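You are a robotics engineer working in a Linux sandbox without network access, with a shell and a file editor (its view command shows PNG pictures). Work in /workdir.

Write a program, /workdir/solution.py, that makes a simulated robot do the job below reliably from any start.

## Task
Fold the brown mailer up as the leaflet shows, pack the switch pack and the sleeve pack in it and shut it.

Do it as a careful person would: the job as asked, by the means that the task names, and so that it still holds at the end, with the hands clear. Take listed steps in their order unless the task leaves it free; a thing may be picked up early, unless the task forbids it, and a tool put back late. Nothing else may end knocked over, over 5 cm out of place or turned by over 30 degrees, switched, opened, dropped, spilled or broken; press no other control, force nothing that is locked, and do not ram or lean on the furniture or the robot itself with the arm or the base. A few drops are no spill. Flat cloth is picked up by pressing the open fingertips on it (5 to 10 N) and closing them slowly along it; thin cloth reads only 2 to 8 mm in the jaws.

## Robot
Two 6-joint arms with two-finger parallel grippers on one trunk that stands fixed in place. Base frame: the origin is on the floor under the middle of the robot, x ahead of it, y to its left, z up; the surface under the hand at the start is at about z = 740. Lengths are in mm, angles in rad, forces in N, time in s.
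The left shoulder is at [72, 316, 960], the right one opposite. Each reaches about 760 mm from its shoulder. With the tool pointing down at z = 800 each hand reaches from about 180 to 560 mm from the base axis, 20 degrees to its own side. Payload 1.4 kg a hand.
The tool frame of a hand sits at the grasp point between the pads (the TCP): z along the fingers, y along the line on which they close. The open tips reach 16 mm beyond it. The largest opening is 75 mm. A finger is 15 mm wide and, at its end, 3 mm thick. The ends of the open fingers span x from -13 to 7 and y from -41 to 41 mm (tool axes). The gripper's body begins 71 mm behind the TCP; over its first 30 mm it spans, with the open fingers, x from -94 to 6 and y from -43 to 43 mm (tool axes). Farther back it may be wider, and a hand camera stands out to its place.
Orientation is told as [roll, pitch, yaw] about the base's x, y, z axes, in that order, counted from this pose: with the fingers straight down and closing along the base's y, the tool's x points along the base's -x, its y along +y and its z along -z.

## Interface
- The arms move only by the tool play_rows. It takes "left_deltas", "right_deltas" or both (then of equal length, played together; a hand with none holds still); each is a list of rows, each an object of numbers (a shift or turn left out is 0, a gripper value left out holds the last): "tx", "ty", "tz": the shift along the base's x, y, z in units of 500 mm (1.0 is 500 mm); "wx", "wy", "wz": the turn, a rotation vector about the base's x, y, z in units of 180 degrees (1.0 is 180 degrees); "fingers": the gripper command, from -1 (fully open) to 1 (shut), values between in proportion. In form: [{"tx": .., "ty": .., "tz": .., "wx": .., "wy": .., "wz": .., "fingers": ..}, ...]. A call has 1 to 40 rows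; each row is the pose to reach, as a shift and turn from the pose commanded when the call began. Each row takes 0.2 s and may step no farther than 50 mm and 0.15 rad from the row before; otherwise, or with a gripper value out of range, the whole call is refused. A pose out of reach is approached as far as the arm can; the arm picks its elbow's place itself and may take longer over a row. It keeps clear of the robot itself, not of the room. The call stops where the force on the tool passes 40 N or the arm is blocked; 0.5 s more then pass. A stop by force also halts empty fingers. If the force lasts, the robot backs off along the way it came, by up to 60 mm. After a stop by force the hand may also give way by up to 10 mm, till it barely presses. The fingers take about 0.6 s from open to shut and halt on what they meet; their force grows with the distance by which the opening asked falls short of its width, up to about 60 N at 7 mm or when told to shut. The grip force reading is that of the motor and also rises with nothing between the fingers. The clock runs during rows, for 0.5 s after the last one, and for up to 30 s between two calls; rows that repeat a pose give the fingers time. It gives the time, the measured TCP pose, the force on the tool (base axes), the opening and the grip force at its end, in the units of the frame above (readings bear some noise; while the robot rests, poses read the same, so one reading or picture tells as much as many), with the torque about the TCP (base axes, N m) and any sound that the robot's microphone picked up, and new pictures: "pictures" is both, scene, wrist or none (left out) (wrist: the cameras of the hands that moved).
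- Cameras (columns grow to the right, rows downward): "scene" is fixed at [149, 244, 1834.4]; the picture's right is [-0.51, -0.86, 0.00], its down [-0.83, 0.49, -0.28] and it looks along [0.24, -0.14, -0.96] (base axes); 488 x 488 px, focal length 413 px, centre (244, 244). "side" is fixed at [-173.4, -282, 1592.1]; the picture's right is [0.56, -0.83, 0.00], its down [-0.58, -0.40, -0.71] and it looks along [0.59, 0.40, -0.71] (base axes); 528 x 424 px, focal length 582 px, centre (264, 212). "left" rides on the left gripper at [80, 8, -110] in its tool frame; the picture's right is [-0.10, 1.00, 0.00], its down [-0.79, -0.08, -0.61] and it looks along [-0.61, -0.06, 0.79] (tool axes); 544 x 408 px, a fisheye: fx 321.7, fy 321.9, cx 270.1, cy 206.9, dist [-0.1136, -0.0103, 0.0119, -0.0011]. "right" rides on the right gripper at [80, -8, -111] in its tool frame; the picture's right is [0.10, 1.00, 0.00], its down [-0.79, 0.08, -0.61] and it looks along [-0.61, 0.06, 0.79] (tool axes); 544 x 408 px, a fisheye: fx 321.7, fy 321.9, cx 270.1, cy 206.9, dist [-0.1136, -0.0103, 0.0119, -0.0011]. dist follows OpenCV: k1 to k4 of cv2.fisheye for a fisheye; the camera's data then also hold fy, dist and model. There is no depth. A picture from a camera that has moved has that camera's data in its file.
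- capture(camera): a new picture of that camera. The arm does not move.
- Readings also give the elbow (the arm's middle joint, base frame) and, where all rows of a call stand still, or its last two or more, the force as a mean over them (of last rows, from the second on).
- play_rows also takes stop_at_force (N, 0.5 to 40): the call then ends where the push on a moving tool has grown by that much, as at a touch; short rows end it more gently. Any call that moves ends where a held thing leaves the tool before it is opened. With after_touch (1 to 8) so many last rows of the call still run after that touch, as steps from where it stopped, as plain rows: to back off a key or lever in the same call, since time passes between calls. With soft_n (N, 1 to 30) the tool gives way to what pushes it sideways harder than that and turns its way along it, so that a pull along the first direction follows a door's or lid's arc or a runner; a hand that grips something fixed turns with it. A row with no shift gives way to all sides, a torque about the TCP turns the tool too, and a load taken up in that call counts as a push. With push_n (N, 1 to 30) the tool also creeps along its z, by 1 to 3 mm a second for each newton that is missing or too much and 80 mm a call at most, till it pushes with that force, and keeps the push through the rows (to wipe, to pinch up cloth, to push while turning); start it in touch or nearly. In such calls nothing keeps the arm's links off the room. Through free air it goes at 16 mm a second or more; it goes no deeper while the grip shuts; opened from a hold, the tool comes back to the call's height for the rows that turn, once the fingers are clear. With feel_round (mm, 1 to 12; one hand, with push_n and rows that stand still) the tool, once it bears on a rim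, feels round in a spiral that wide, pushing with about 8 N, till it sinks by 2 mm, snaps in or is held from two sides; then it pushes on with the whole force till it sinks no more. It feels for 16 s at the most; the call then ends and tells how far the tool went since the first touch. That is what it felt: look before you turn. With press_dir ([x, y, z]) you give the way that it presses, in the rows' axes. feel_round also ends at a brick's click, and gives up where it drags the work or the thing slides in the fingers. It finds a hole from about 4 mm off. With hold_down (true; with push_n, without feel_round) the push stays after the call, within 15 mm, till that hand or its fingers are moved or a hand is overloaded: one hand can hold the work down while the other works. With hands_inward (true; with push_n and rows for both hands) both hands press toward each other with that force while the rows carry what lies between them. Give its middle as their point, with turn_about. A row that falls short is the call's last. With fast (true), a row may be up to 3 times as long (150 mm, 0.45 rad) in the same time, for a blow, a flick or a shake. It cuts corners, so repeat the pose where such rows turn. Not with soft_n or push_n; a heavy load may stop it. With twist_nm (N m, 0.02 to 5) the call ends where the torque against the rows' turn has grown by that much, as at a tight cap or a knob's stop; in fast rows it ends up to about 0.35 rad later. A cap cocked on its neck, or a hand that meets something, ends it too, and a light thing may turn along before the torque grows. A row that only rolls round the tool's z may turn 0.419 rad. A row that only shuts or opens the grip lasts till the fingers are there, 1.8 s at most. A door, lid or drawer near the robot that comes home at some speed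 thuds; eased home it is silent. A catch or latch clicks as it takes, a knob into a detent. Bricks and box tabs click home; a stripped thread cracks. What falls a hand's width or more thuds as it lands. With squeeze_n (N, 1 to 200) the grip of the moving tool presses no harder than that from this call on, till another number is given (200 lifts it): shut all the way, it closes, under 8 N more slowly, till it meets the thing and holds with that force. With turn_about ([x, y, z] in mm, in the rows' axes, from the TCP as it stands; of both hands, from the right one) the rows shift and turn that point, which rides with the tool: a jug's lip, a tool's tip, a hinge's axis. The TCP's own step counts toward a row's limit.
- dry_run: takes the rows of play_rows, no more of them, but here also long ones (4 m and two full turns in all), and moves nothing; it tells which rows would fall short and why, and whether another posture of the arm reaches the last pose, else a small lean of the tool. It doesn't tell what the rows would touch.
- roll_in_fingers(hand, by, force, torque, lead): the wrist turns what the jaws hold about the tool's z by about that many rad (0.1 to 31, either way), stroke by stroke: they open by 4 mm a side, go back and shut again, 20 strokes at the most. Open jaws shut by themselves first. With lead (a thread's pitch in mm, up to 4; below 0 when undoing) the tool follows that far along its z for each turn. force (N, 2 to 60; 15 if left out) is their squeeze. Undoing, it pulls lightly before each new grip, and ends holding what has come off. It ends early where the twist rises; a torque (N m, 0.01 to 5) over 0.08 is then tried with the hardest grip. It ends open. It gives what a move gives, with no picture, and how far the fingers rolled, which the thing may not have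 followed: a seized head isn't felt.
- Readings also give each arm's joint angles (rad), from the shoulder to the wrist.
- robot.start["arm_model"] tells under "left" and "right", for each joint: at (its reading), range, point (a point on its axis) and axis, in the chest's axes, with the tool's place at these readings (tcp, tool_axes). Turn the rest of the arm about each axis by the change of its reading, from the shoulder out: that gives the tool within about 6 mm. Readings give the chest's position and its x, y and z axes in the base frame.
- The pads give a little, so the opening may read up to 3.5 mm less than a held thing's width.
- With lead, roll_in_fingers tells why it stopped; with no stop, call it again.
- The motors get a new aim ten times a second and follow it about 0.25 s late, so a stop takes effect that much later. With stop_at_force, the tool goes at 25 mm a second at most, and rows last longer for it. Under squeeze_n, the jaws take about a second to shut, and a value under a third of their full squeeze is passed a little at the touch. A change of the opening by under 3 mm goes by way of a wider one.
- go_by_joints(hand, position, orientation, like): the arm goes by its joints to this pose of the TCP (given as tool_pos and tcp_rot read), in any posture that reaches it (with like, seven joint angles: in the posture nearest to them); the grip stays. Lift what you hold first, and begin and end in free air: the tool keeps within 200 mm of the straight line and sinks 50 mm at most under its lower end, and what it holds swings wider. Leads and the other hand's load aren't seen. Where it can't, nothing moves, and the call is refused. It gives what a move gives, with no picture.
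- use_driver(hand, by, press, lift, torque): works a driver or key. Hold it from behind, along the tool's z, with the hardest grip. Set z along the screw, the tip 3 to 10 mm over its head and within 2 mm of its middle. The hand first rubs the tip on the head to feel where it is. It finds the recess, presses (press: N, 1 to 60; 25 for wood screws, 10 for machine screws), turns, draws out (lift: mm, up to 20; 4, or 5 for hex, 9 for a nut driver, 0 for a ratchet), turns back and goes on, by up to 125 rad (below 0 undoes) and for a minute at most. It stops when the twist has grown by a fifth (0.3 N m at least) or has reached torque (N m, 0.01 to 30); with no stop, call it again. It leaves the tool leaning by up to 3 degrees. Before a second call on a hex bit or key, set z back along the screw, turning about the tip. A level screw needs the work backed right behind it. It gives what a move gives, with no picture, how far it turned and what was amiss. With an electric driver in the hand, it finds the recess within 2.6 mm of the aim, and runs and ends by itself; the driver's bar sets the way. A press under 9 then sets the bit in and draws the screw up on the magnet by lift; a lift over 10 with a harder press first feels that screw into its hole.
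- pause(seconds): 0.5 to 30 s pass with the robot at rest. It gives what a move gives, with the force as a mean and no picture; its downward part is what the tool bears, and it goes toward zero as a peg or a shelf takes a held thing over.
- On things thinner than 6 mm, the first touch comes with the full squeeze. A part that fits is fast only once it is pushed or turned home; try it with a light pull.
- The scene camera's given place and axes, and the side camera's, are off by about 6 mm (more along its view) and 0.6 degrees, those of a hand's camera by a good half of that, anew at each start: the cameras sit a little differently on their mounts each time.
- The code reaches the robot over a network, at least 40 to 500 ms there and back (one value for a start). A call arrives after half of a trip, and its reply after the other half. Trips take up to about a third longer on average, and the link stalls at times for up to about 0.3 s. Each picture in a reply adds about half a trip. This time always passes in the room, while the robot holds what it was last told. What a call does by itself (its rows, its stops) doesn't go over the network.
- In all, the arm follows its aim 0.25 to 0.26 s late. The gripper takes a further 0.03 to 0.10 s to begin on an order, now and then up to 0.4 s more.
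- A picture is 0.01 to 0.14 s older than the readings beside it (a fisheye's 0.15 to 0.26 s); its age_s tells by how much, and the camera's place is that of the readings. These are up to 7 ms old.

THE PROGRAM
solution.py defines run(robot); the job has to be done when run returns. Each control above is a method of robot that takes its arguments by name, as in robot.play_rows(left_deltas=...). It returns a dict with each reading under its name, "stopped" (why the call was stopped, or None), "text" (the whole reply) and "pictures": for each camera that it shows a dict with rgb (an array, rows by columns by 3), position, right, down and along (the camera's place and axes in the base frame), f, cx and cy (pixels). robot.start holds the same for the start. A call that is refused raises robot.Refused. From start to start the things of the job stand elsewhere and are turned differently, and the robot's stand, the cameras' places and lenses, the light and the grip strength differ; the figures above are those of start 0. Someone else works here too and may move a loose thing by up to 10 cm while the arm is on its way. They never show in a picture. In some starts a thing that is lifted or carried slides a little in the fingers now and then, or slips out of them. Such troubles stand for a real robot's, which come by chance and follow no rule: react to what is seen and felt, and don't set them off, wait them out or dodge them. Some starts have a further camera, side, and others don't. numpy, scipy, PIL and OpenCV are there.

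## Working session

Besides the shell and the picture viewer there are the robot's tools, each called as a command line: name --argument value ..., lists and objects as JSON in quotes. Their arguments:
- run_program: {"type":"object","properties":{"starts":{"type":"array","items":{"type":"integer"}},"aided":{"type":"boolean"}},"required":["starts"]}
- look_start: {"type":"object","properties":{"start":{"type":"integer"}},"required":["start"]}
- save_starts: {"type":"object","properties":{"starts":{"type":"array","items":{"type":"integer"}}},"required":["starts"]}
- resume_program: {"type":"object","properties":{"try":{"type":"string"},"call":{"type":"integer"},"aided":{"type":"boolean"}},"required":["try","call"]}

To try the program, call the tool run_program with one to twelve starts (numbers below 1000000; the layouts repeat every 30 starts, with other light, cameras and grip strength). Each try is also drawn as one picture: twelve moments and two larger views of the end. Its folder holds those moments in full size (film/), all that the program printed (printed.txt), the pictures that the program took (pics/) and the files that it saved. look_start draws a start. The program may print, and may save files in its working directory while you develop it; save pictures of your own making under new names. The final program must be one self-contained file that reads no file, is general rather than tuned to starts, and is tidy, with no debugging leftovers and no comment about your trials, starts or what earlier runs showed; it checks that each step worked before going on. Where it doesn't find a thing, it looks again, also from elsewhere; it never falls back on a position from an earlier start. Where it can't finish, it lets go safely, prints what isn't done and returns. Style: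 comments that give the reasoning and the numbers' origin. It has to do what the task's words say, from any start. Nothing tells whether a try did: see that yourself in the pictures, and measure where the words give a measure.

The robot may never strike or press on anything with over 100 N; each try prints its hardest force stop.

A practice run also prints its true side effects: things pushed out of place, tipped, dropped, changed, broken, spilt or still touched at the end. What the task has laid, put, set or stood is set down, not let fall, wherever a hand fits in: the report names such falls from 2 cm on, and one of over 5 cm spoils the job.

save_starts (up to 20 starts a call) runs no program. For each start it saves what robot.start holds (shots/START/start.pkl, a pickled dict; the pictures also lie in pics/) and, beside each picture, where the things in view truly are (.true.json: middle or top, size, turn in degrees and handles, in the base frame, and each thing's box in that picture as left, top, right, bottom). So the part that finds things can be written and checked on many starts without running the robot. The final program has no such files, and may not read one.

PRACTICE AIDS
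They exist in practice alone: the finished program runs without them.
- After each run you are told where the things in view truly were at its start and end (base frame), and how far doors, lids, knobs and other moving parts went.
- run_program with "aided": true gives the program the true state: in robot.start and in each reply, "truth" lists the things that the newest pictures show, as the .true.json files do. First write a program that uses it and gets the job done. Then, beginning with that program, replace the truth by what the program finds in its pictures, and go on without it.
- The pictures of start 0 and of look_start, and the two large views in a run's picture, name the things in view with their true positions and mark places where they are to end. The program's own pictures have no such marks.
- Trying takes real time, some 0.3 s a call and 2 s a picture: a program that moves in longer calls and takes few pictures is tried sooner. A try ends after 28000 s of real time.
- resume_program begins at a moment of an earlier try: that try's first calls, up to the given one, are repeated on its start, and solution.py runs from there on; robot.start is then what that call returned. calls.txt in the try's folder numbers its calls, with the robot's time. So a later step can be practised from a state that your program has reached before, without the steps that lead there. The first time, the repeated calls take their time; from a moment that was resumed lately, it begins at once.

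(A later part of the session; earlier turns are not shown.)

View /workdir/dev/a.png

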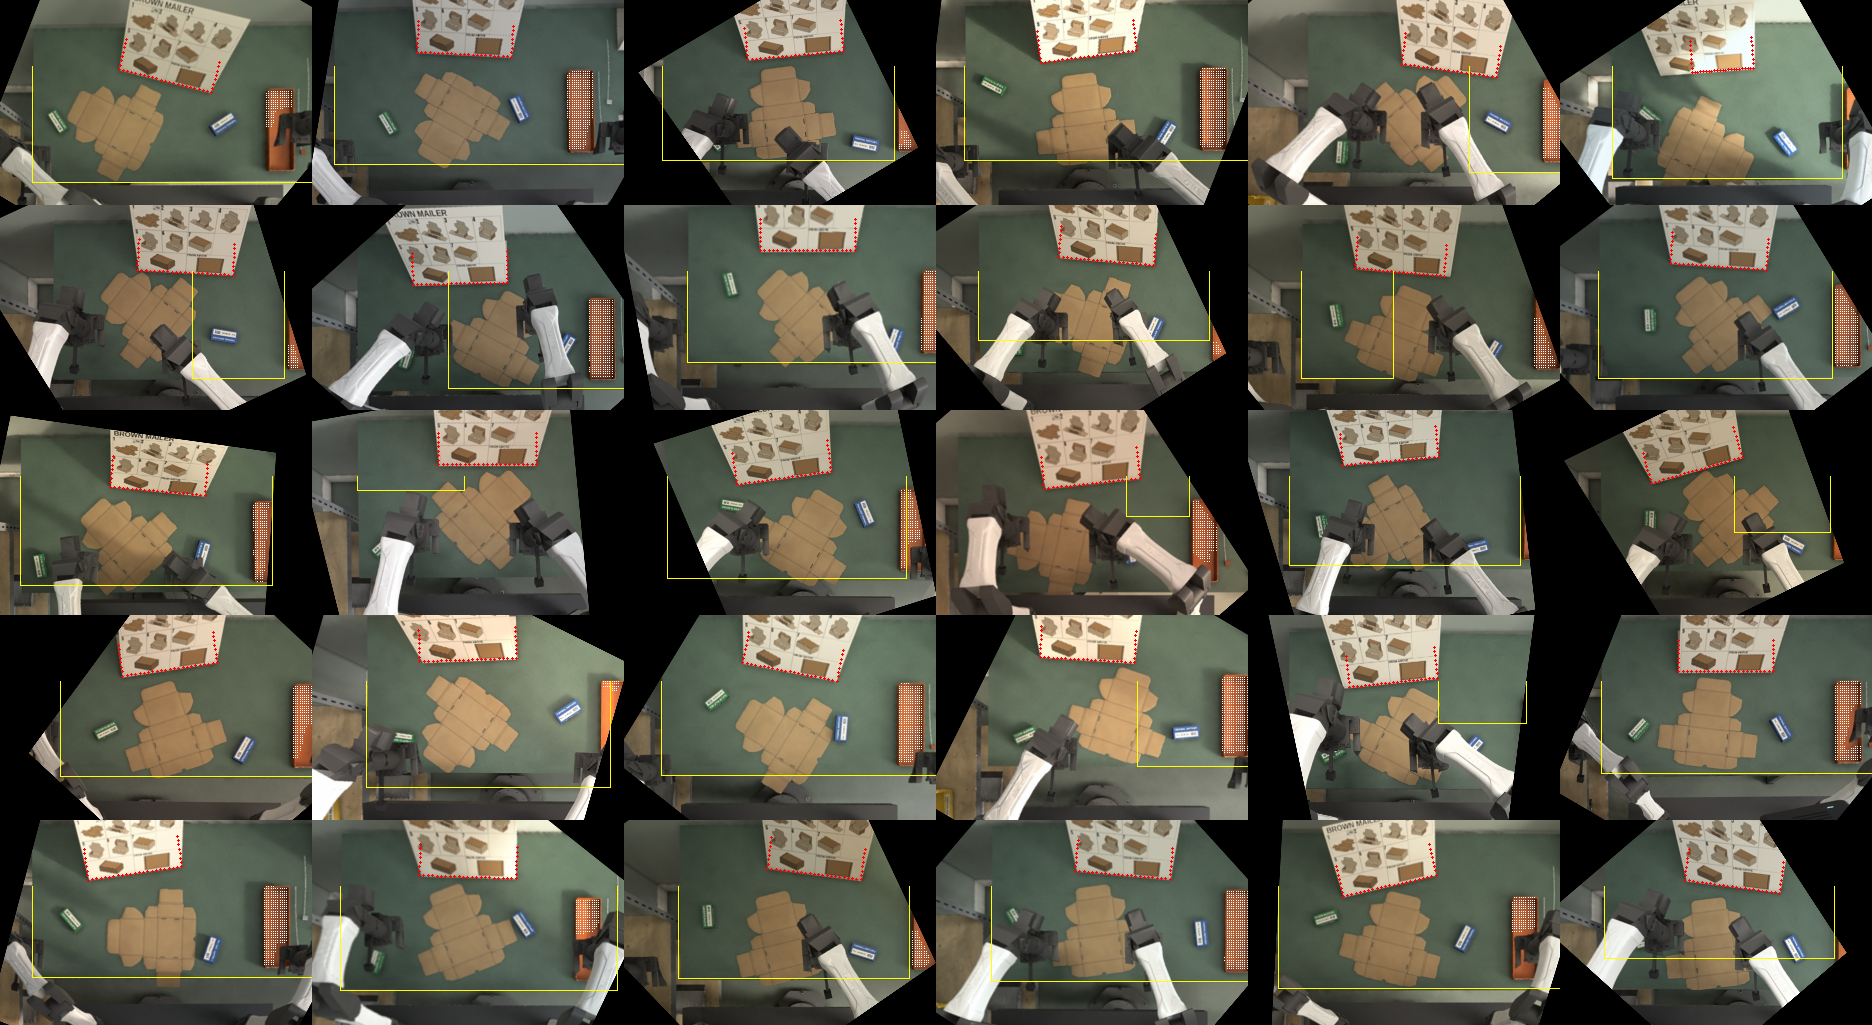

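```bash
cd /workdir; wc -l src/*.py dev/*.py
```

```text
  128 src/a_kin.py
  108 src/b_model.py
  304 src/c_world.py
  115 src/c_x_things.py
  357 src/d_rig.py
   58 src/e_setup.py
   71 dev/dbg.py
    6 dev/e10.py
   17 dev/e11.py
   11 dev/e12.py
    7 dev/e5.py
   30 dev/e6.py
   20 dev/e7.py
   26 dev/e8.py
   21 dev/e9.py
  204 dev/h.py
   11 dev/j.py
   10 dev/mont.py
   12 dev/off.py
   26 dev/p1.py
   11 dev/p2.py
   24 dev/p3.py
   99 dev/q.py
    7 dev/q2.py
    7 dev/st.py
   37 dev/v.py
 1727 total
```

```bash
cd /workdir; cat src/a_kin.py src/b_model.py
```

```text
import functools
import time
import os
import re
os.environ.setdefault("OPENBLAS_NUM_THREADS", "1")
import numpy as np
import cv2
from scipy import ndimage, optimize
from scipy.spatial import ConvexHull
from scipy.spatial.transform import Rotation as Rot

TABLE = 740.0
HANDS = ("left", "right")
SIGN = {"left": 1.0, "right": -1.0}
DOWN = np.diag([-1.0, 1.0, -1.0])      # tool axes with the fingers straight down
X, Y, Z = np.eye(3)
rad, deg = np.radians, np.degrees


def unit(v):
    v = np.asarray(v, float)
    return v / np.linalg.norm(v)


def turn(axis, degrees):
    """Rotation matrix about an axis."""
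    return cv2.Rodrigues(unit(axis) * rad(float(degrees)))[0]


def rotvec(R):
    return Rot.from_matrix(R).as_rotvec()


def from_rotvec(w):
    return cv2.Rodrigues(np.array(w, float))[0]


def pose(R=None, p=(0, 0, 0)):
    T = np.eye(4)
    if R is not None:
        T[:3, :3] = R
    T[:3, 3] = p
    return T


def inv(T):
    return pose(T[:3, :3].T, -T[:3, :3].T @ T[:3, 3])


def apply(T, pts):
    return np.asarray(pts, float) @ T[:3, :3].T + T[:3, 3]


def between(A, B, s):
    return pose(from_rotvec(s * rotvec(B[:3, :3] @ A[:3, :3].T)) @ A[:3, :3], A[:3, 3] + s * (B[:3, 3] - A[:3, 3]))


LIMITS = np.array([[-2.58, 3.01], [-1.53, 2.05], [0.035, 3.05], [-1.535, 1.535], [0.035, 3.106], [-2.059, 2.059]])


def joints_for(hand, T):
    """The six joint angles that put the TCP at T (elbow up), or None out of reach."""
    s = SIGN[hand]
    x, z = T[:3, 0], T[:3, 2]
    w = T[:3, 3] - 166.3 * z - 44.0 * x - (60.0, 300.0 * s, 960.0)
    a = np.arctan2(w[1], w[0])
    ahead, side = np.array([np.cos(a), np.sin(a), 0]), np.array([-np.sin(a), np.cos(a), 0])
    pitch = np.arctan2(-z[2], z @ ahead)
    swing = np.arcsin(np.clip(z @ side, -1, 1))
    r, h = w @ ahead - 20 - 74 * np.cos(pitch), w[2] + 74 * np.sin(pitch)
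    d, fore = np.hypot(r, h), np.hypot(245, 60)
    if d > 264 + fore - 1 or d < 40:
        return None
    q2 = np.arctan2(r, h) - np.arccos((264 ** 2 + d * d - fore ** 2) / (2 * 264 * d))
    q3 = np.arccos((d * d - 264 ** 2 - fore ** 2) / (2 * 264 * fore)) + np.arctan2(60, 245)
    x0 = -np.sin(pitch) * ahead - np.cos(pitch) * Z
    roll = np.arctan2(np.cross(x0, x) @ z, x0 @ x)
    return np.array([-s * a, q2, q3, pitch + np.pi / 2 - q2 - q3, np.pi / 2 + s * swing, -s * roll])


def chain(hand, q):
    """Frames of the six joints and the TCP for these joint angles."""
    s = SIGN[hand]
    steps = (((60, 300 * s, 960), -s * Z * q[0]), ((20, 0, 0), Y * q[1]), ((0, 0, 264), Y * (q[2] - np.pi / 2)),
             ((245, 0, 60), Y * q[3]), ((74, 0, 0), s * Z * (q[4] - np.pi / 2)), ((0, 0, 0), -s * X * q[5]),
             ((166.3, 0, -44), Y * np.pi / 2))
    T, frames = np.eye(4), []
    for p, w in steps:
        T = T @ pose(from_rotvec(w), p)
        frames.append(T)
    return frames


def read_pose(reply, hand):
    return pose(Rot.from_euler("xyz", reply[hand + "_tcp_rot"]).as_matrix() @ DOWN, reply[hand + "_tool_pos"])


def read_joints(reply, hand):
    return np.delete(np.array(reply[hand + "_joint angles"], float), 2)


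TIP = np.array([0.0, 0.0, 16.0])
STIFF = np.array([80, 80, 80, 10, 10, 10.0])
DRAG = rad([0.27, 0.68, 0.5, 0.4, 0.46, 0.43])
SAG = np.array([0, 0, 0.04, 0, 0.08, 0])
MASSES = ((1, 1.47, (0, 0, 132)), (2, 0.98, (120, 0, 55)), (3, 0.47, (60, 0, 50)), (4, 0.4, (0, 0, 0)),
          (5, 0.7, (70, 0, 0)))


def joint_axes(hand, links):
    s = SIGN[hand]
    return (np.array([T[:3, :3] @ a for T, a in zip(links, (-s * Z, Y, Y, Y, s * Z, -s * X))]),
            np.array([T[:3, 3] for T in links[:6]]))


def jacobian(hand, links, point):
    """Metres that a point of the tool goes for each radian of each joint (6 x 3)."""
    axes, origins = joint_axes(hand, links)
    return np.cross(axes, point - origins) / 1000


def weight_torques(hand, links):
    axes, origins = joint_axes(hand, links)
    out = np.zeros(6)
    for k, mass, centre in MASSES:
        arm = apply(links[k], centre) - origins[:k + 1]
        out[:k + 1] += 9.81e-3 * mass * (axes[:k + 1, 0] * arm[:, 1] - axes[:k + 1, 1] * arm[:, 0])
    return out


HALF = 1.5


def _mirror(points):
    return [(-u, v) for u, v in reversed(points)]


def _flip(points):
    return [(u, -v) for u, v in reversed(points)]


def _panels():
    ear = [(90, 59.7), (138, 59.7), (142.3, 64), (142.3, 100), (117.5, 114), (90, 115.8)]
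    wing = [(82, 121), (93, 123), (105, 130), (117, 142.3), (134, 166), (134, 202), (82, 221)]
    inner = [(220.5, 20), (223, 21), (223, 39), (220.5, 40), (220.5, 51), (161.1, 53.5)]
    tuck = [(77.5, 227), (77.5, 262), (74.8, 272), (67.5, 279.3), (57.5, 282)]
    front = [(4, -107.4), (9, -111), (11, -117.4), (90, -117.4), (90, -56.5)]

    def box(u0, u1, v0, v1):
        return [(u0, v0), (u1, v0), (u1, v1), (u0, v1)]
    out = {"floor": (None, (0, 0), X, box(-93.2, 93.2, -56.5, 56.5)),
           "front": ("floor", (0, -56.5), -X, front + _mirror(front)),
           "back": ("floor", (0, 56.5), X, box(-90, 90, 56.5, 117.4)),
           "lid": ("back", (0, 117.4), X, box(-82, 82, 117.4, 227)),
           "tuck": ("lid", (0, 227), X, tuck + _mirror(tuck))}
    for s, tag in ((1, "R"), (-1, "L")):
        for name, parent, u, outline in (
                ("fear", "front", 90, _flip(ear)), ("bear", "back", 90, ear), ("wing", "lid", 82, wing),
                ("outer", "floor", 93.2, box(93.2, 154.2, -58, 58)),
                ("top", "outer" + tag, 154.2, box(154.2, 161.1, -53.5, 53.5)),
                ("inner", "top" + tag, 161.1, _flip(inner) + inner)):
            out[name + tag] = (parent, (s * u, 0), -s * Y, outline if s > 0 else _mirror(outline))
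    return out


PANELS = _panels()
NAMES = list(PANELS)
SLOTS = [[(s * 87 + a, t * 30 + b) for a, b in ((-2.2, -12), (-2.2, 12), (2.2, 12), (2.2, -12))]
         for s in (1, -1) for t in (1, -1)]


def _labels():
    im = np.full((1200, 1200), 255, np.uint8)
    for i, outline in [(i, p[3]) for i, p in enumerate(PANELS.values())] + [(255, s) for s in SLOTS]:
        cv2.fillPoly(im, [np.round((np.array(outline) + 300) * 2).astype(np.int32)], i)
    return im


LABELS = _labels()


def panel_at(uv):
    k = np.clip(np.nan_to_num(uv + 300) * 2 + 0.5, 0, 1199).astype(int)
    return LABELS[k[..., 1], k[..., 0]]


def _rim():
    rows = []
    for i, outline in [(i, p[3]) for i, p in enumerate(PANELS.values())] + [(0, s) for s in SLOTS]:
        pts = np.array(outline, float)
        for a, b in zip(pts, np.roll(pts, -1, 0)):
            n, t = int(round(np.linalg.norm(b - a) / 5)), unit(b - a)
            for k in range(n):
                p = a + (b - a) * (k + 0.5) / n
                other = panel_at(p + 1.0 * np.array([t[1], -t[0]]))
                if other == 255 or other > i and PANELS[NAMES[other]][0] == NAMES[i]:
                    rows.append((i, other, *p, 0, *t, 0))
    rows = np.array(rows)
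    return rows[:, 0].astype(int), rows[:, 1].astype(int), rows[:, 2:5], rows[:, 5:8]


RIM_PANEL, RIM_NEXT, RIM_AT, RIM_ALONG = _rim()


def _skin():
    grid = np.stack(np.meshgrid(np.arange(-224, 224, 7.0), np.arange(-118, 284, 7.0), [0.0]), -1).reshape(-1, 3)
    return {name: np.r_[grid[panel_at(grid[:, :2]) == i], RIM_AT[RIM_PANEL == i]] for i, name in enumerate(NAMES)}


SKIN = _skin()


def frames(M, angles):
    out = {}
    for name, (parent, at, axis, _) in PANELS.items():
        if parent is None:
            out[name] = M
        else:
            R, p = from_rotvec(axis * rad(angles.get(name, 0.0))), np.array([*at, 0.0])
            out[name] = out[parent] @ pose(R, p - R @ p)
    return out


def hand_solids(opening):
    def slab(z, x0, x1, y0, y1):
        return [(x, y, z) for x in (x0, x1) for y in (y0, y1)]
    cuts = ((16, -5, 2.5), (-15, -26, 5.5), (-38, -45, 14), (-55, -70, 21), (-66, -94, 21), (-75, -94, 21))
    out = []
    for s in (1, -1):
        rings = [slab(z, x, 6, s * opening / 2, s * (opening / 2 + t)) for z, x, t in cuts]
        out += [a + b for a, b in zip(rings, rings[1:])]
    out += [slab(-68, -94, 6, -43, 43) + slab(-101, -94, 6, -43, 43),
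            slab(-101, -74, -14, -30, 30) + slab(-200, -74, -14, -30, 30),
            slab(-112, -14, 80, -12, 12) + slab(-126, -14, 80, -12, 12),
            slab(-100, 74, 108, -21, 21) + slab(-138, 74, 108, -21, 21)]
    return np.array(out, float)
```

```bash
cd /workdir; cat src/c_world.py src/c_x_things.py
```

```text
def mesh(xs, ys, z):
    return np.stack(np.meshgrid(xs, ys, [float(z)], indexing="ij"), -1)[:, :, 0]


class View:
    """One picture with its lens and its place as the robot gives it."""

    def __init__(self, name, pic):
        self.name = name
        self.rgb = np.ascontiguousarray(pic["rgb"]).astype(np.uint8)
        u, _, vt = np.linalg.svd(np.array([pic["right"], pic["down"], pic["along"]], float).T)
        self.T = self.given = pose(u @ vt, pic["position"])    # T gets the corrected place
        self.f = np.array([pic["f"], pic.get("fy", pic["f"])], float)
        self.c = np.array([pic["cx"], pic["cy"]], float)
        self.dist = np.array(pic["dist"], float) if pic.get("model") == "fisheye" else None
        self.soft = cv2.GaussianBlur(self.rgb.astype(np.float32), (0, 0), 0.7)
        self.hidden = np.ones(self.rgb.shape[:2], np.uint8)
        self.hidden[3:-3, 3:-3] = 0
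        if self.dist is not None:
            rows, cols = np.indices(self.hidden.shape)
            self.hidden[np.hypot(cols - self.c[0], rows - self.c[1]) > 0.885 * self.f[0]] = 1
        self.joints = self.strain = None

    def project(self, T, points):
        P = (np.asarray(points, float) - T[:3, 3]) @ T[:3, :3]
        if self.dist is None:
            return P[..., :2] / np.maximum(P[..., 2:], 1.0) * self.f + self.c
        r = np.maximum(np.hypot(P[..., 0], P[..., 1]), 1e-9)
        t = np.arctan2(r, P[..., 2])
        return P[..., :2] * (t * np.polyval([*self.dist[::-1], 1], t * t) / r)[..., None] * self.f + self.c

    def sample(self, pixels):
        g = pixels.astype(np.float32)
        return (cv2.remap(self.soft, g[..., 0], g[..., 1], cv2.INTER_LINEAR),
                cv2.remap(self.hidden, g[..., 0], g[..., 1], cv2.INTER_NEAREST, borderValue=1) == 0)

    def plan(self, xs, ys, z):
        """The level plane at height z as a picture with rows along x, and where it is in sight."""
        return self.sample(self.project(self.T, mesh(xs, ys, z)))

    def hide(self, T, solids, margin):
        mask = np.zeros_like(self.hidden)
        for solid in solids:
            ahead = solid[(solid - T[:3, 3]) @ T[:3, 2] > 5]
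            if len(ahead) > 2:
                cv2.fillConvexPoly(mask, cv2.convexHull(self.project(T, ahead).astype(np.int32)), 1)
        self.hidden |= cv2.dilate(mask, np.ones((2 * margin + 1,) * 2, np.uint8))


def finger_tips(view, mount, opening):
    """The pixels of the two open fingertips in their own hand's picture, or None."""
    tips = []
    along, across = np.arange(-45, 30, 0.25), np.arange(-30, 30, 0.25)
    for s in (1, -1):
        p = np.array([5, s * (opening / 2 + 1), 16.0])
        a, b = view.project(mount, [p, p - 10 * Z])
        d = unit(a - b)
        n = np.array([-d[1], d[0]])
        im = view.sample(a + along[:, None, None] * d + across[None, :, None] * n)[0].mean(2)
        level = (np.percentile(im[:60], 20) + np.median(im[120:])) / 2
        for _ in range(2):
            blobs = ndimage.label(im < level)[0]
            root = blobs[20][blobs[20] > 0]
            if not len(root):
                return None
            finger = blobs == np.bincount(root).argmax()
            end = np.flatnonzero(finger.any(1)).max()
            if not 50 < end < 280 or finger[end - 16].sum() > 50:
                return None
            middle = np.nonzero(finger[end - 16:])[1].mean()
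            level = (im[end - 30, int(middle)] + im[end + 14, int(middle)]) / 2
        tips.append(a + along[end] * d + (across[0] + middle * 0.25) * n)
    return np.array(tips)


def first_hits(F, eye, points):
    """For the rays from eye through points: where (1 is at the point) they meet each panel, else infinity."""
    R, o = F[:, :3, :3], F[:, :3, 3]
    e = np.einsum("pi,pij->pj", eye - o, R)
    d = (points - eye) @ R
    t = -e[:, 2:] / np.where(abs(d[..., 2]) < 1e-6, 1e-6, d[..., 2])
    inside = panel_at(e[:, None, :2] + t[..., None] * d[..., :2]) == np.arange(len(F))[:, None]
    return np.where(inside & (t > 0), t, np.inf)


class World:
    """All that is estimated from pictures, as one Gaussian."""
    ARM = np.r_[1.0, 1.2, 1.2, 2.2, 2.2, 2.8, [0.9] * 3, [5.0] * 3, 0.07, 0.4, [0.3] * 3, [0.25] * 3]
    FIXED = np.r_[6.0, 6.0, 12.0, [0.6] * 3]
    AT = {"left": slice(0, 20), "right": slice(20, 40), "scene": slice(40, 46), "side": slice(46, 52)}
    BOX = ["x", "y", "z", "roll", "pitch", "yaw"] + NAMES[1:]
    INDEX = {name: 52 + i for i, name in enumerate(BOX)}

    def __init__(self):
        spread = np.r_[self.ARM, self.ARM, self.FIXED, self.FIXED, 15, 15, 0.1, 0.03, 0.03, 4, [0.1] * 16]
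        self.x, self.P = np.zeros(len(spread)), np.diag(spread ** 2)
        self["z"] = TABLE + HALF
        self.mount = {}

    def __getitem__(self, name):
        return self.x[self.INDEX[name]]

    def __setitem__(self, name, value):
        self.x[self.INDEX[name]] = value

    def spread(self, name):
        return np.sqrt(self.P[self.INDEX[name], self.INDEX[name]])

    def expect(self, **beliefs):
        """Forget what was known of these values: name=(value, spread)."""
        for name, (value, spread) in beliefs.items():
            i = self.INDEX[name]
            self.P[i] = self.P[:, i] = 0
            self.x[i], self.P[i, i] = value, spread ** 2

    def loosen(self, mm=0.0, **spreads):
        for name, spread in {"x": mm, "y": mm, "yaw": mm / 2, **spreads}.items():
            self.P[self.INDEX[name], self.INDEX[name]] += spread ** 2

    def floor(self):
        b = self.x[52:58]
        return pose(turn(Z, b[5]) @ from_rotvec(rad([b[3], b[4], 0])), b[:3])

    def ground(self):
        """The mailer's axes, level, with the origin on the table under the middle of its floor."""
        return pose(turn(Z, self["yaw"]), (self["x"], self["y"], TABLE))

    def panels(self, **angles):
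        return frames(self.floor(), {**dict(zip(NAMES[1:], self.x[58:])), **angles})

    def _base(self, hand, a):
        foot, R = np.array([60, 300 * SIGN[hand], 920.0]), from_rotvec(rad(a[6:9]))
        return pose(R, foot - R @ foot + a[9:12])

    @staticmethod
    def _joint_error(hand, a, q, strain):
        torque = weight_torques(hand, chain(hand, q)) + STIFF * strain
        return rad(a[:6] - (0.12 + a[12]) * np.clip(torque / (STIFF * DRAG), -1, 1)
                   - (1 + a[13]) * torque * (0.04, 0.04, 0.04, 0.1, 0.1, 0.1))

    def tool(self, hand, q, strain, a=None):
        """Where the TCP truly is when the joints read q and trail their command by strain."""
        a = self.x[self.AT[hand]] if a is None else a
        return self._base(hand, a) @ chain(hand, q + self._joint_error(hand, a, q, strain))[-1]

    def true_joints(self, hand, T):
        return joints_for(hand, inv(self._base(hand, self.x[self.AT[hand]])) @ T)

    def reading_for(self, hand, q, strain):
        return q - self._joint_error(hand, self.x[self.AT[hand]], q, strain)

    def camera(self, view, a=None):
        a = self.x[self.AT[view.name]] if a is None else a
        if view.name not in HANDS:
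            return view.given @ pose(from_rotvec(rad(a[3:])), a[:3])
        R = from_rotvec(rad(a[14:17]))
        return (self.tool(view.name, view.joints, view.strain, a) @ pose(R, TIP - R @ TIP + a[17:20])
                @ self.mount[view.name])

    def _camera_slopes(self, view):
        """Shift and turn (own axes) of the camera for each unit of its parameters and of this picture's jitter."""
        a, back = self.x[self.AT[view.name]], inv(self.camera(view))
        moved = [back @ self.camera(view, a + 0.01 * e) for e in np.eye(len(a))]
        slopes = np.array([[*D[:3, 3], D[2, 1], D[0, 2], D[1, 0]] for D in moved]).T * 100
        if view.name not in HANDS:
            return slopes, np.diag([0.05] * 3 + [2e-4] * 3)
        loose = 1 + 0.5 * abs(view.strain * STIFF).max()
        return slopes, np.diag([0.35] * 3 + [rad(0.09)] * 3) * loose

    def rim_in(self, view, which=None, **angles):
        """The rim points that this view shows: indices, places, pixels, outward normals in the picture,
        pixels along those for each mm, and which of them have no card behind them."""
        which = np.arange(len(RIM_AT)) if which is None else which
        panel, beyond, T = RIM_PANEL[which], RIM_NEXT[which], view.T
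        F = np.array(list(self.panels(**angles).values()))
        R, eye = F[panel, :3, :3], T[:3, 3]
        p = np.einsum("nij,nj->ni", R, RIM_AT[which]) + F[panel, :3, 3]
        t, face = np.einsum("nij,nj->ni", R, RIM_ALONG[which]), R[:, :, 2]
        k = np.cross(t, p - eye)
        far, across = np.linalg.norm(p - eye, axis=1), np.linalg.norm(k, axis=1)
        k *= (np.sign((k * np.cross(t, face)).sum(1)) / np.maximum(across, 1e-6))[:, None]
        crease = beyond != 255
        # The outline is drawn by the card's near or far face, or by the round back of a crease.
        p = p + HALF * np.where(crease[:, None], k, np.sign((k * face).sum(1))[:, None] * face)
        pixel = far / view.f[0]
        hits = first_hits(F, eye, p + k * (2.5 * pixel)[:, None]).min(0)
        covered = first_hits(F, eye, p - k * (2.0 * pixel)[:, None])
        covered[panel, np.arange(len(p))] = np.inf
        covered[beyond[crease], np.flatnonzero(crease)] = np.inf
        open_ = np.isinf(hits)
        keep = (across > 0.25 * far) & (open_ | ((hits - 1) * far > 6) & ((covered.min(0) - 1) * far > -4))
        uv = view.project(T, p)
        keep &= view.sample(uv[None])[1][0] & ((p - eye) @ T[:3, 2] > 20)
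        p, uv = p[keep], uv[keep]
        grad = np.stack([view.project(T, p + 0.01 * e) - uv for e in np.eye(3)], 2) * 100
        along = np.einsum("nij,nj->ni", grad, t[keep])
        normal = np.c_[along[:, 1], -along[:, 0]] / np.linalg.norm(along, axis=1)[:, None]
        normal *= np.sign(np.einsum("ni,nij,nj->n", normal, grad, k[keep]))[:, None]
        return which[keep], p, uv, normal, np.einsum("ni,nij->nj", normal, grad), open_[keep]

    def scan(self, views, name, angles):
        """For each of these angles of one crease: rim points beyond it that lie on an edge, less those that don't."""
        which, scores = np.flatnonzero(CARRIES[NAMES.index(name), RIM_PANEL]), np.zeros(len(angles))
        for k, angle in enumerate(angles):
            for view in views:
                i, _, uv, normal, g, open_ = self.rim_in(view, which, **{name: angle})
                if len(i):
                    steps = np.arange(-7, 8.0)
                    near = abs(steps[1:-1]) <= 1 + 1.5 * np.linalg.norm(g, axis=1)[:, None]
                    strength = (edge_strength(view, uv, normal, steps, open_) * near).max(1)
                    scores[k] += np.where(open_, 1, 0.5) @ np.clip(strength / FAINT - 1, -1, 1)
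        return scores

    def _box_slopes(self, panel, p, g):
        F = self.panels()
        M = F["floor"]
        moment = np.cross(p - M[:3, 3], g) * rad(1)
        J = np.zeros((len(p), 22))
        J[:, :3], J[:, 3:6] = g, moment @ np.c_[M[:3, :2], Z]
        for j, name in enumerate(NAMES[1:]):
            _, at, axis, _ = PANELS[name]
            on = CARRIES[j + 1, panel]
            J[on, 6 + j] = np.cross(p[on] - apply(F[name], (*at, 0)), g[on]) @ (F[name][:3, :3] @ axis) * rad(1)
        return J

    def fit(self, views, rounds=7, inner=False):
        """Pull the model's rim onto the edges in these pictures; gives the share of the rim that lies on one."""
        n, x0 = len(self.x), self.x.copy()
        size = n + 6 * len(views)
        C = np.eye(size)
        C[:n, :n] = self.P
        prior, d = np.linalg.inv(C), np.zeros(size)
        slopes = [self._camera_slopes(v) for v in views]
        wide = C
        for turn_ in range(rounds):
            Js, offsets, widths, found, panels = [], [], [], [], []
            for j, (view, (slope, jitter)) in enumerate(zip(views, slopes)):
                own = slice(n + 6 * j, n + 6 * j + 6)
                e = jitter @ d[own]
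                T = view.T = self.camera(view) @ pose(from_rotvec(e[3:]), e[:3])
                i, p, uv, normal, g, open_ = self.rim_in(view)
                if not inner:
                    i, p, uv, normal, g, open_ = (a[open_] for a in (i, p, uv, normal, g, open_))
                if not len(i):
                    continue
                Jc = -np.c_[g @ T[:3, :3], np.cross(p - T[:3, 3], g) @ T[:3, :3]]
                J = np.zeros((len(i), size))
                J[:, self.AT[view.name]], J[:, own] = Jc @ slope, Jc @ jitter
                J[:, 52:n] = self._box_slopes(RIM_PANEL[i], p, g)
                width = np.clip(2.5 * np.sqrt(((J @ wide) * J).sum(1)), 3, 45)
                offset, ok = find_edges(view, uv, normal, width, open_)
                Js.append(J), offsets.append(offset), widths.append(width), found.append(ok * np.where(open_, 1, .3))
                panels.append(RIM_PANEL[i])
                view.marks = uv, normal, offset, ok, open_
            if not Js:
                self.x = x0
                return 0.0
            J, r, width, ok, panel = map(np.concatenate, (Js, offsets, widths, found, panels))
            step = np.zeros(size)
            for k in range(5):
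                scale = np.maximum(0.8, width / (2 + 2 * k))
                w = ok / (1 + ((r - J @ step) / scale) ** 2) ** (1 + (k > 1)) / (1.5 * scale) ** 2
                H = prior + J.T @ (J * w[:, None])
                step = np.linalg.solve(H, J.T @ (w * r) - prior @ d)
            d += step
            self.x = x0 + d[:n]
            C = np.linalg.inv(H)
            wide = 0.35 * wide + 0.65 * C
        self.P = (C[:n, :n] + C[:n, :n].T) / 2
        good = (ok > 0) & (abs(r - J @ step) < 1.5)
        self.support = {name: (int(good[panel == i].sum()), int((panel == i).sum())) for i, name in enumerate(NAMES)}
        return good.mean()


def _carries(upper, name):
    return name is not None and (name == upper or _carries(upper, PANELS[name][0]))


CARRIES = np.array([[_carries(a, b) for b in NAMES] for a in NAMES])


FAINT = 0.05    # an edge's least contrast over two pixels, as a share of the brightness: above the cameras' grain


def edge_strength(view, uv, normal, steps, open_):
    colour, seen = view.sample(uv[:, None] + steps[None, :, None] * normal[:, None])
    brown, light = colour[..., 0] - colour[..., 1], colour.mean(2)
    level = light.mean(1, keepdims=True) + 20
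    return np.where(open_[:, None], brown[:, :-2] - brown[:, 2:], abs(light[:, :-2] - light[:, 2:])) / level * seen[:, 1:-1]


def find_edges(view, uv, normal, width, open_):
    """How far along each normal the nearest good edge lies (pixels), and whether there is one."""
    reach = int(np.ceil(width.max())) + 2
    steps = np.arange(-reach, reach + 1.0)
    strength, steps = edge_strength(view, uv, normal, steps, open_), steps[1:-1]
    near = np.clip(1 - 0.5 * (steps / width[:, None]) ** 2, 0, 1) * (abs(steps) <= width[:, None])
    peak = (strength[:, 1:-1] >= strength[:, :-2]) & (strength[:, 1:-1] >= strength[:, 2:])
    score = (strength * near)[:, 1:-1] * peak
    j, rows = score.argmax(1) + 1, np.arange(len(uv))
    a, b, c = strength[rows, j - 1], strength[rows, j], strength[rows, j + 1]
    return steps[j] + np.clip(0.5 * (a - c) / np.minimum(a - 2 * b + c, -1e-6), -1, 1), score.max(1) > FAINT


# Each pack: its size, the mix of log colours that brings out its ink, and what full ink gives in that mix.
GREEN, BLUE, RED = np.array([(-0.5, 1, -0.5), (-0.5, -0.5, 1), (1, -1, 0)])
PACKS = {"switch pack": (np.array([115, 54, 18.0]), BLUE, 0.3), "sleeve pack": (np.array([105, 46, 17.0]), GREEN, 0.12)}


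def tint(view, xs, ys, z):
    """A plan of the log colours less those of the green bench top, which takes out the light and the colour cast."""
    colour, seen = view.plan(xs, ys, z)
    light = np.log(colour + 8)
    if seen.sum() < 50:
        return 0 * light, seen
    green = light @ GREEN
    return (light - np.median(light[seen & (green >= np.percentile(green[seen], 55))], 0)) * seen[..., None], seen


def square(centre, reach, cell):
    return [c + np.arange(-reach, reach + 0.1, cell) for c in centre[:2]]


def best_match(images, patterns):
    """The best sum of the images' correlations with their patterns, and the cell under the patterns' middle."""
    total = sum(cv2.matchTemplate(im.astype(np.float32), p.astype(np.float32), cv2.TM_CCORR)
                for im, p in zip(images, patterns))
    _, score, _, (col, row) = cv2.minMaxLoc(total)
    return score, row + len(patterns[0]) // 2, col + len(patterns[0]) // 2


def find_mailer(view, world, reach, yaws):
    """Where the mailer's shape, folded as believed, best covers the brown in a picture from above:
    how well (1 is fully), x, y and yaw."""
    cell, half, M, eye = 4.0, 340, world.ground(), view.T[:3, 3]
    xs, ys = square(M[:3, 3], reach + half, cell)
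    light, seen = tint(view, xs, ys, TABLE)
    # Card is redder than the bench by about 0.4, the orange tray by about 0.9.
    card = np.clip((0.25 - abs(light @ RED - 0.45)) * 12, -1, 1) * seen
    outlines = [apply(inv(M) @ F, [(*p, 0) for p in PANELS[name][3]]) for name, F in world.panels().items()]
    best = (-1,)
    for yaw in yaws:
        shape = np.zeros((int(2 * half / cell) + 1,) * 2, np.float32)
        for outline in outlines:
            ray = apply(pose(turn(Z, yaw), M[:3, 3]), outline) - eye
            shadow = eye + ray * (TABLE - eye[2]) / ray[:, 2:] - M[:3, 3]
            cv2.fillPoly(shape, [np.round((shadow[:, 1::-1] + half) / cell).astype(np.int32)], 1)
        pattern = 2 * shape - cv2.dilate(shape, np.ones((9, 9), np.uint8))
        score, row, col = best_match([card], [pattern / abs(pattern).sum()])
        best = max(best, (score, xs[row], ys[col], yaw))
    return best


def find_pack(view, name, centre, reach, under=TABLE):
    """The pose of a pack that lies on the level `under` within reach of centre, or None.
    Its top is inked, with a white label along one half."""
    (length, width, height), mix, full = PACKS[name]
    yaws = np.arange(0, 360, 10.0)
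    for cell in (3.0, 1.5):
        xs, ys = square(centre, max(reach + 75, 150), cell)
        light, _ = tint(view, xs, ys, under + height)
        near = abs(xs - centre[0]) <= reach + 75
        light, xs, ys = light[near][:, near], xs[near], ys[near]
        images = np.clip(light @ mix / full, 0, 1), np.clip(light.min(2) / 0.35, 0, 1)
        best = (-1,)
        for yaw in yaws:
            a, b, _ = np.moveaxis(mesh(*square((0, 0), 75, cell), 0) @ turn(Z, yaw), 2, 0)
            outside = np.maximum(abs(a) - length / 2, abs(b) - width / 2)
            label = (abs(a) < 0.455 * length) & (abs(b + 0.19 * width) < 0.24 * width)
            inked, ring = (outside < 0) & ~label, (outside > 2) & (outside < 14)
            inked, label, ring = (mask / mask.sum() for mask in (inked, label, ring))
            score, row, col = best_match(images, (inked - (label + ring) / 2, (label - ring) / 2))
            best = max(best, (score, xs[row], ys[col], yaw))
        # A white strip with no ink round it scores 0.5 at the most.
        if best[0] < 0.55:
            return None
        centre, reach, yaws = best[1:3], 9, best[3] + np.arange(-8, 9, 2.0)
    return pose(turn(Z, best[3]), (*centre, under + height / 2))


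class Table:
    """What a picture from above shows of the table: its front edge, the leaflet, the tray and the bare top."""

    def __init__(self, view):
        self.cell = 5.0
        self.xs, self.ys = np.arange(100, 1000, self.cell), np.arange(-750, 750, self.cell)
        light, seen = tint(view, self.xs, self.ys, TABLE)
        light = cv2.blur(light, (3, 3))
        places = mesh(self.xs, self.ys, TABLE)

        def biggest(mask, least):
            blobs = ndimage.label(ndimage.binary_opening(ndimage.binary_fill_holes(mask), np.ones((least, least))))[0]
            return (blobs > 0) & (blobs == np.bincount(blobs[blobs > 0], minlength=1).argmax())
        # Grey and white things are less green than the bench by 0.08 and more.
        top = biggest(seen & (light @ GREEN > -0.045), 5)
        self.edge = self.xs[np.argmax(top.sum(1) * self.cell > 200)]
        self.ends = self.ys[np.flatnonzero(top.sum(0) * self.cell > 100)[[0, -1]]]
        self.leaflet = self._tent(places[biggest((light.min(2) > 0.3) & (light @ GREEN < -0.05) & (places[..., 0] > 520)
                                                 & (abs(places[..., 1]) < 400), 3)])
        tray = biggest(light @ RED > 0.65, 5)
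        self.tray = places[::2, ::2][tray[::2, ::2]] + 28 * Z

    @staticmethod
    def _tent(white):
        """Points on the leaflet, a tent of 280 mm height: its foot is the long near side of the white patch."""
        if len(white) < 300:
            return np.zeros((0, 3))
        white = white[white[:, 0] < white[:, 0].min() + 130]
        hull = white[cv2.convexHull(white[:, :2].astype(np.float32), returnPoints=False)[:, 0]]
        backs = [turn(Z, a) @ X for a in range(-25, 26)]
        back = max(backs, key=lambda d: (white @ d < (hull @ d).min() + 14).sum())
        along, near = np.cross(Z, back), (hull @ back).min()
        foot = white[white @ back < near + 30] @ along
        # It leans back by more than the 15 degrees that are allowed for.
        return np.array([(near + 0.27 * h + depth) * back + a * along + (TABLE + h) * Z
                         for k, a in enumerate(np.linspace(foot.min(), foot.max(), 23)) for h in range(0, 281, 14)
                         for depth in (range(0, 150, 20) if k % 22 == 0 else (0,))])
```

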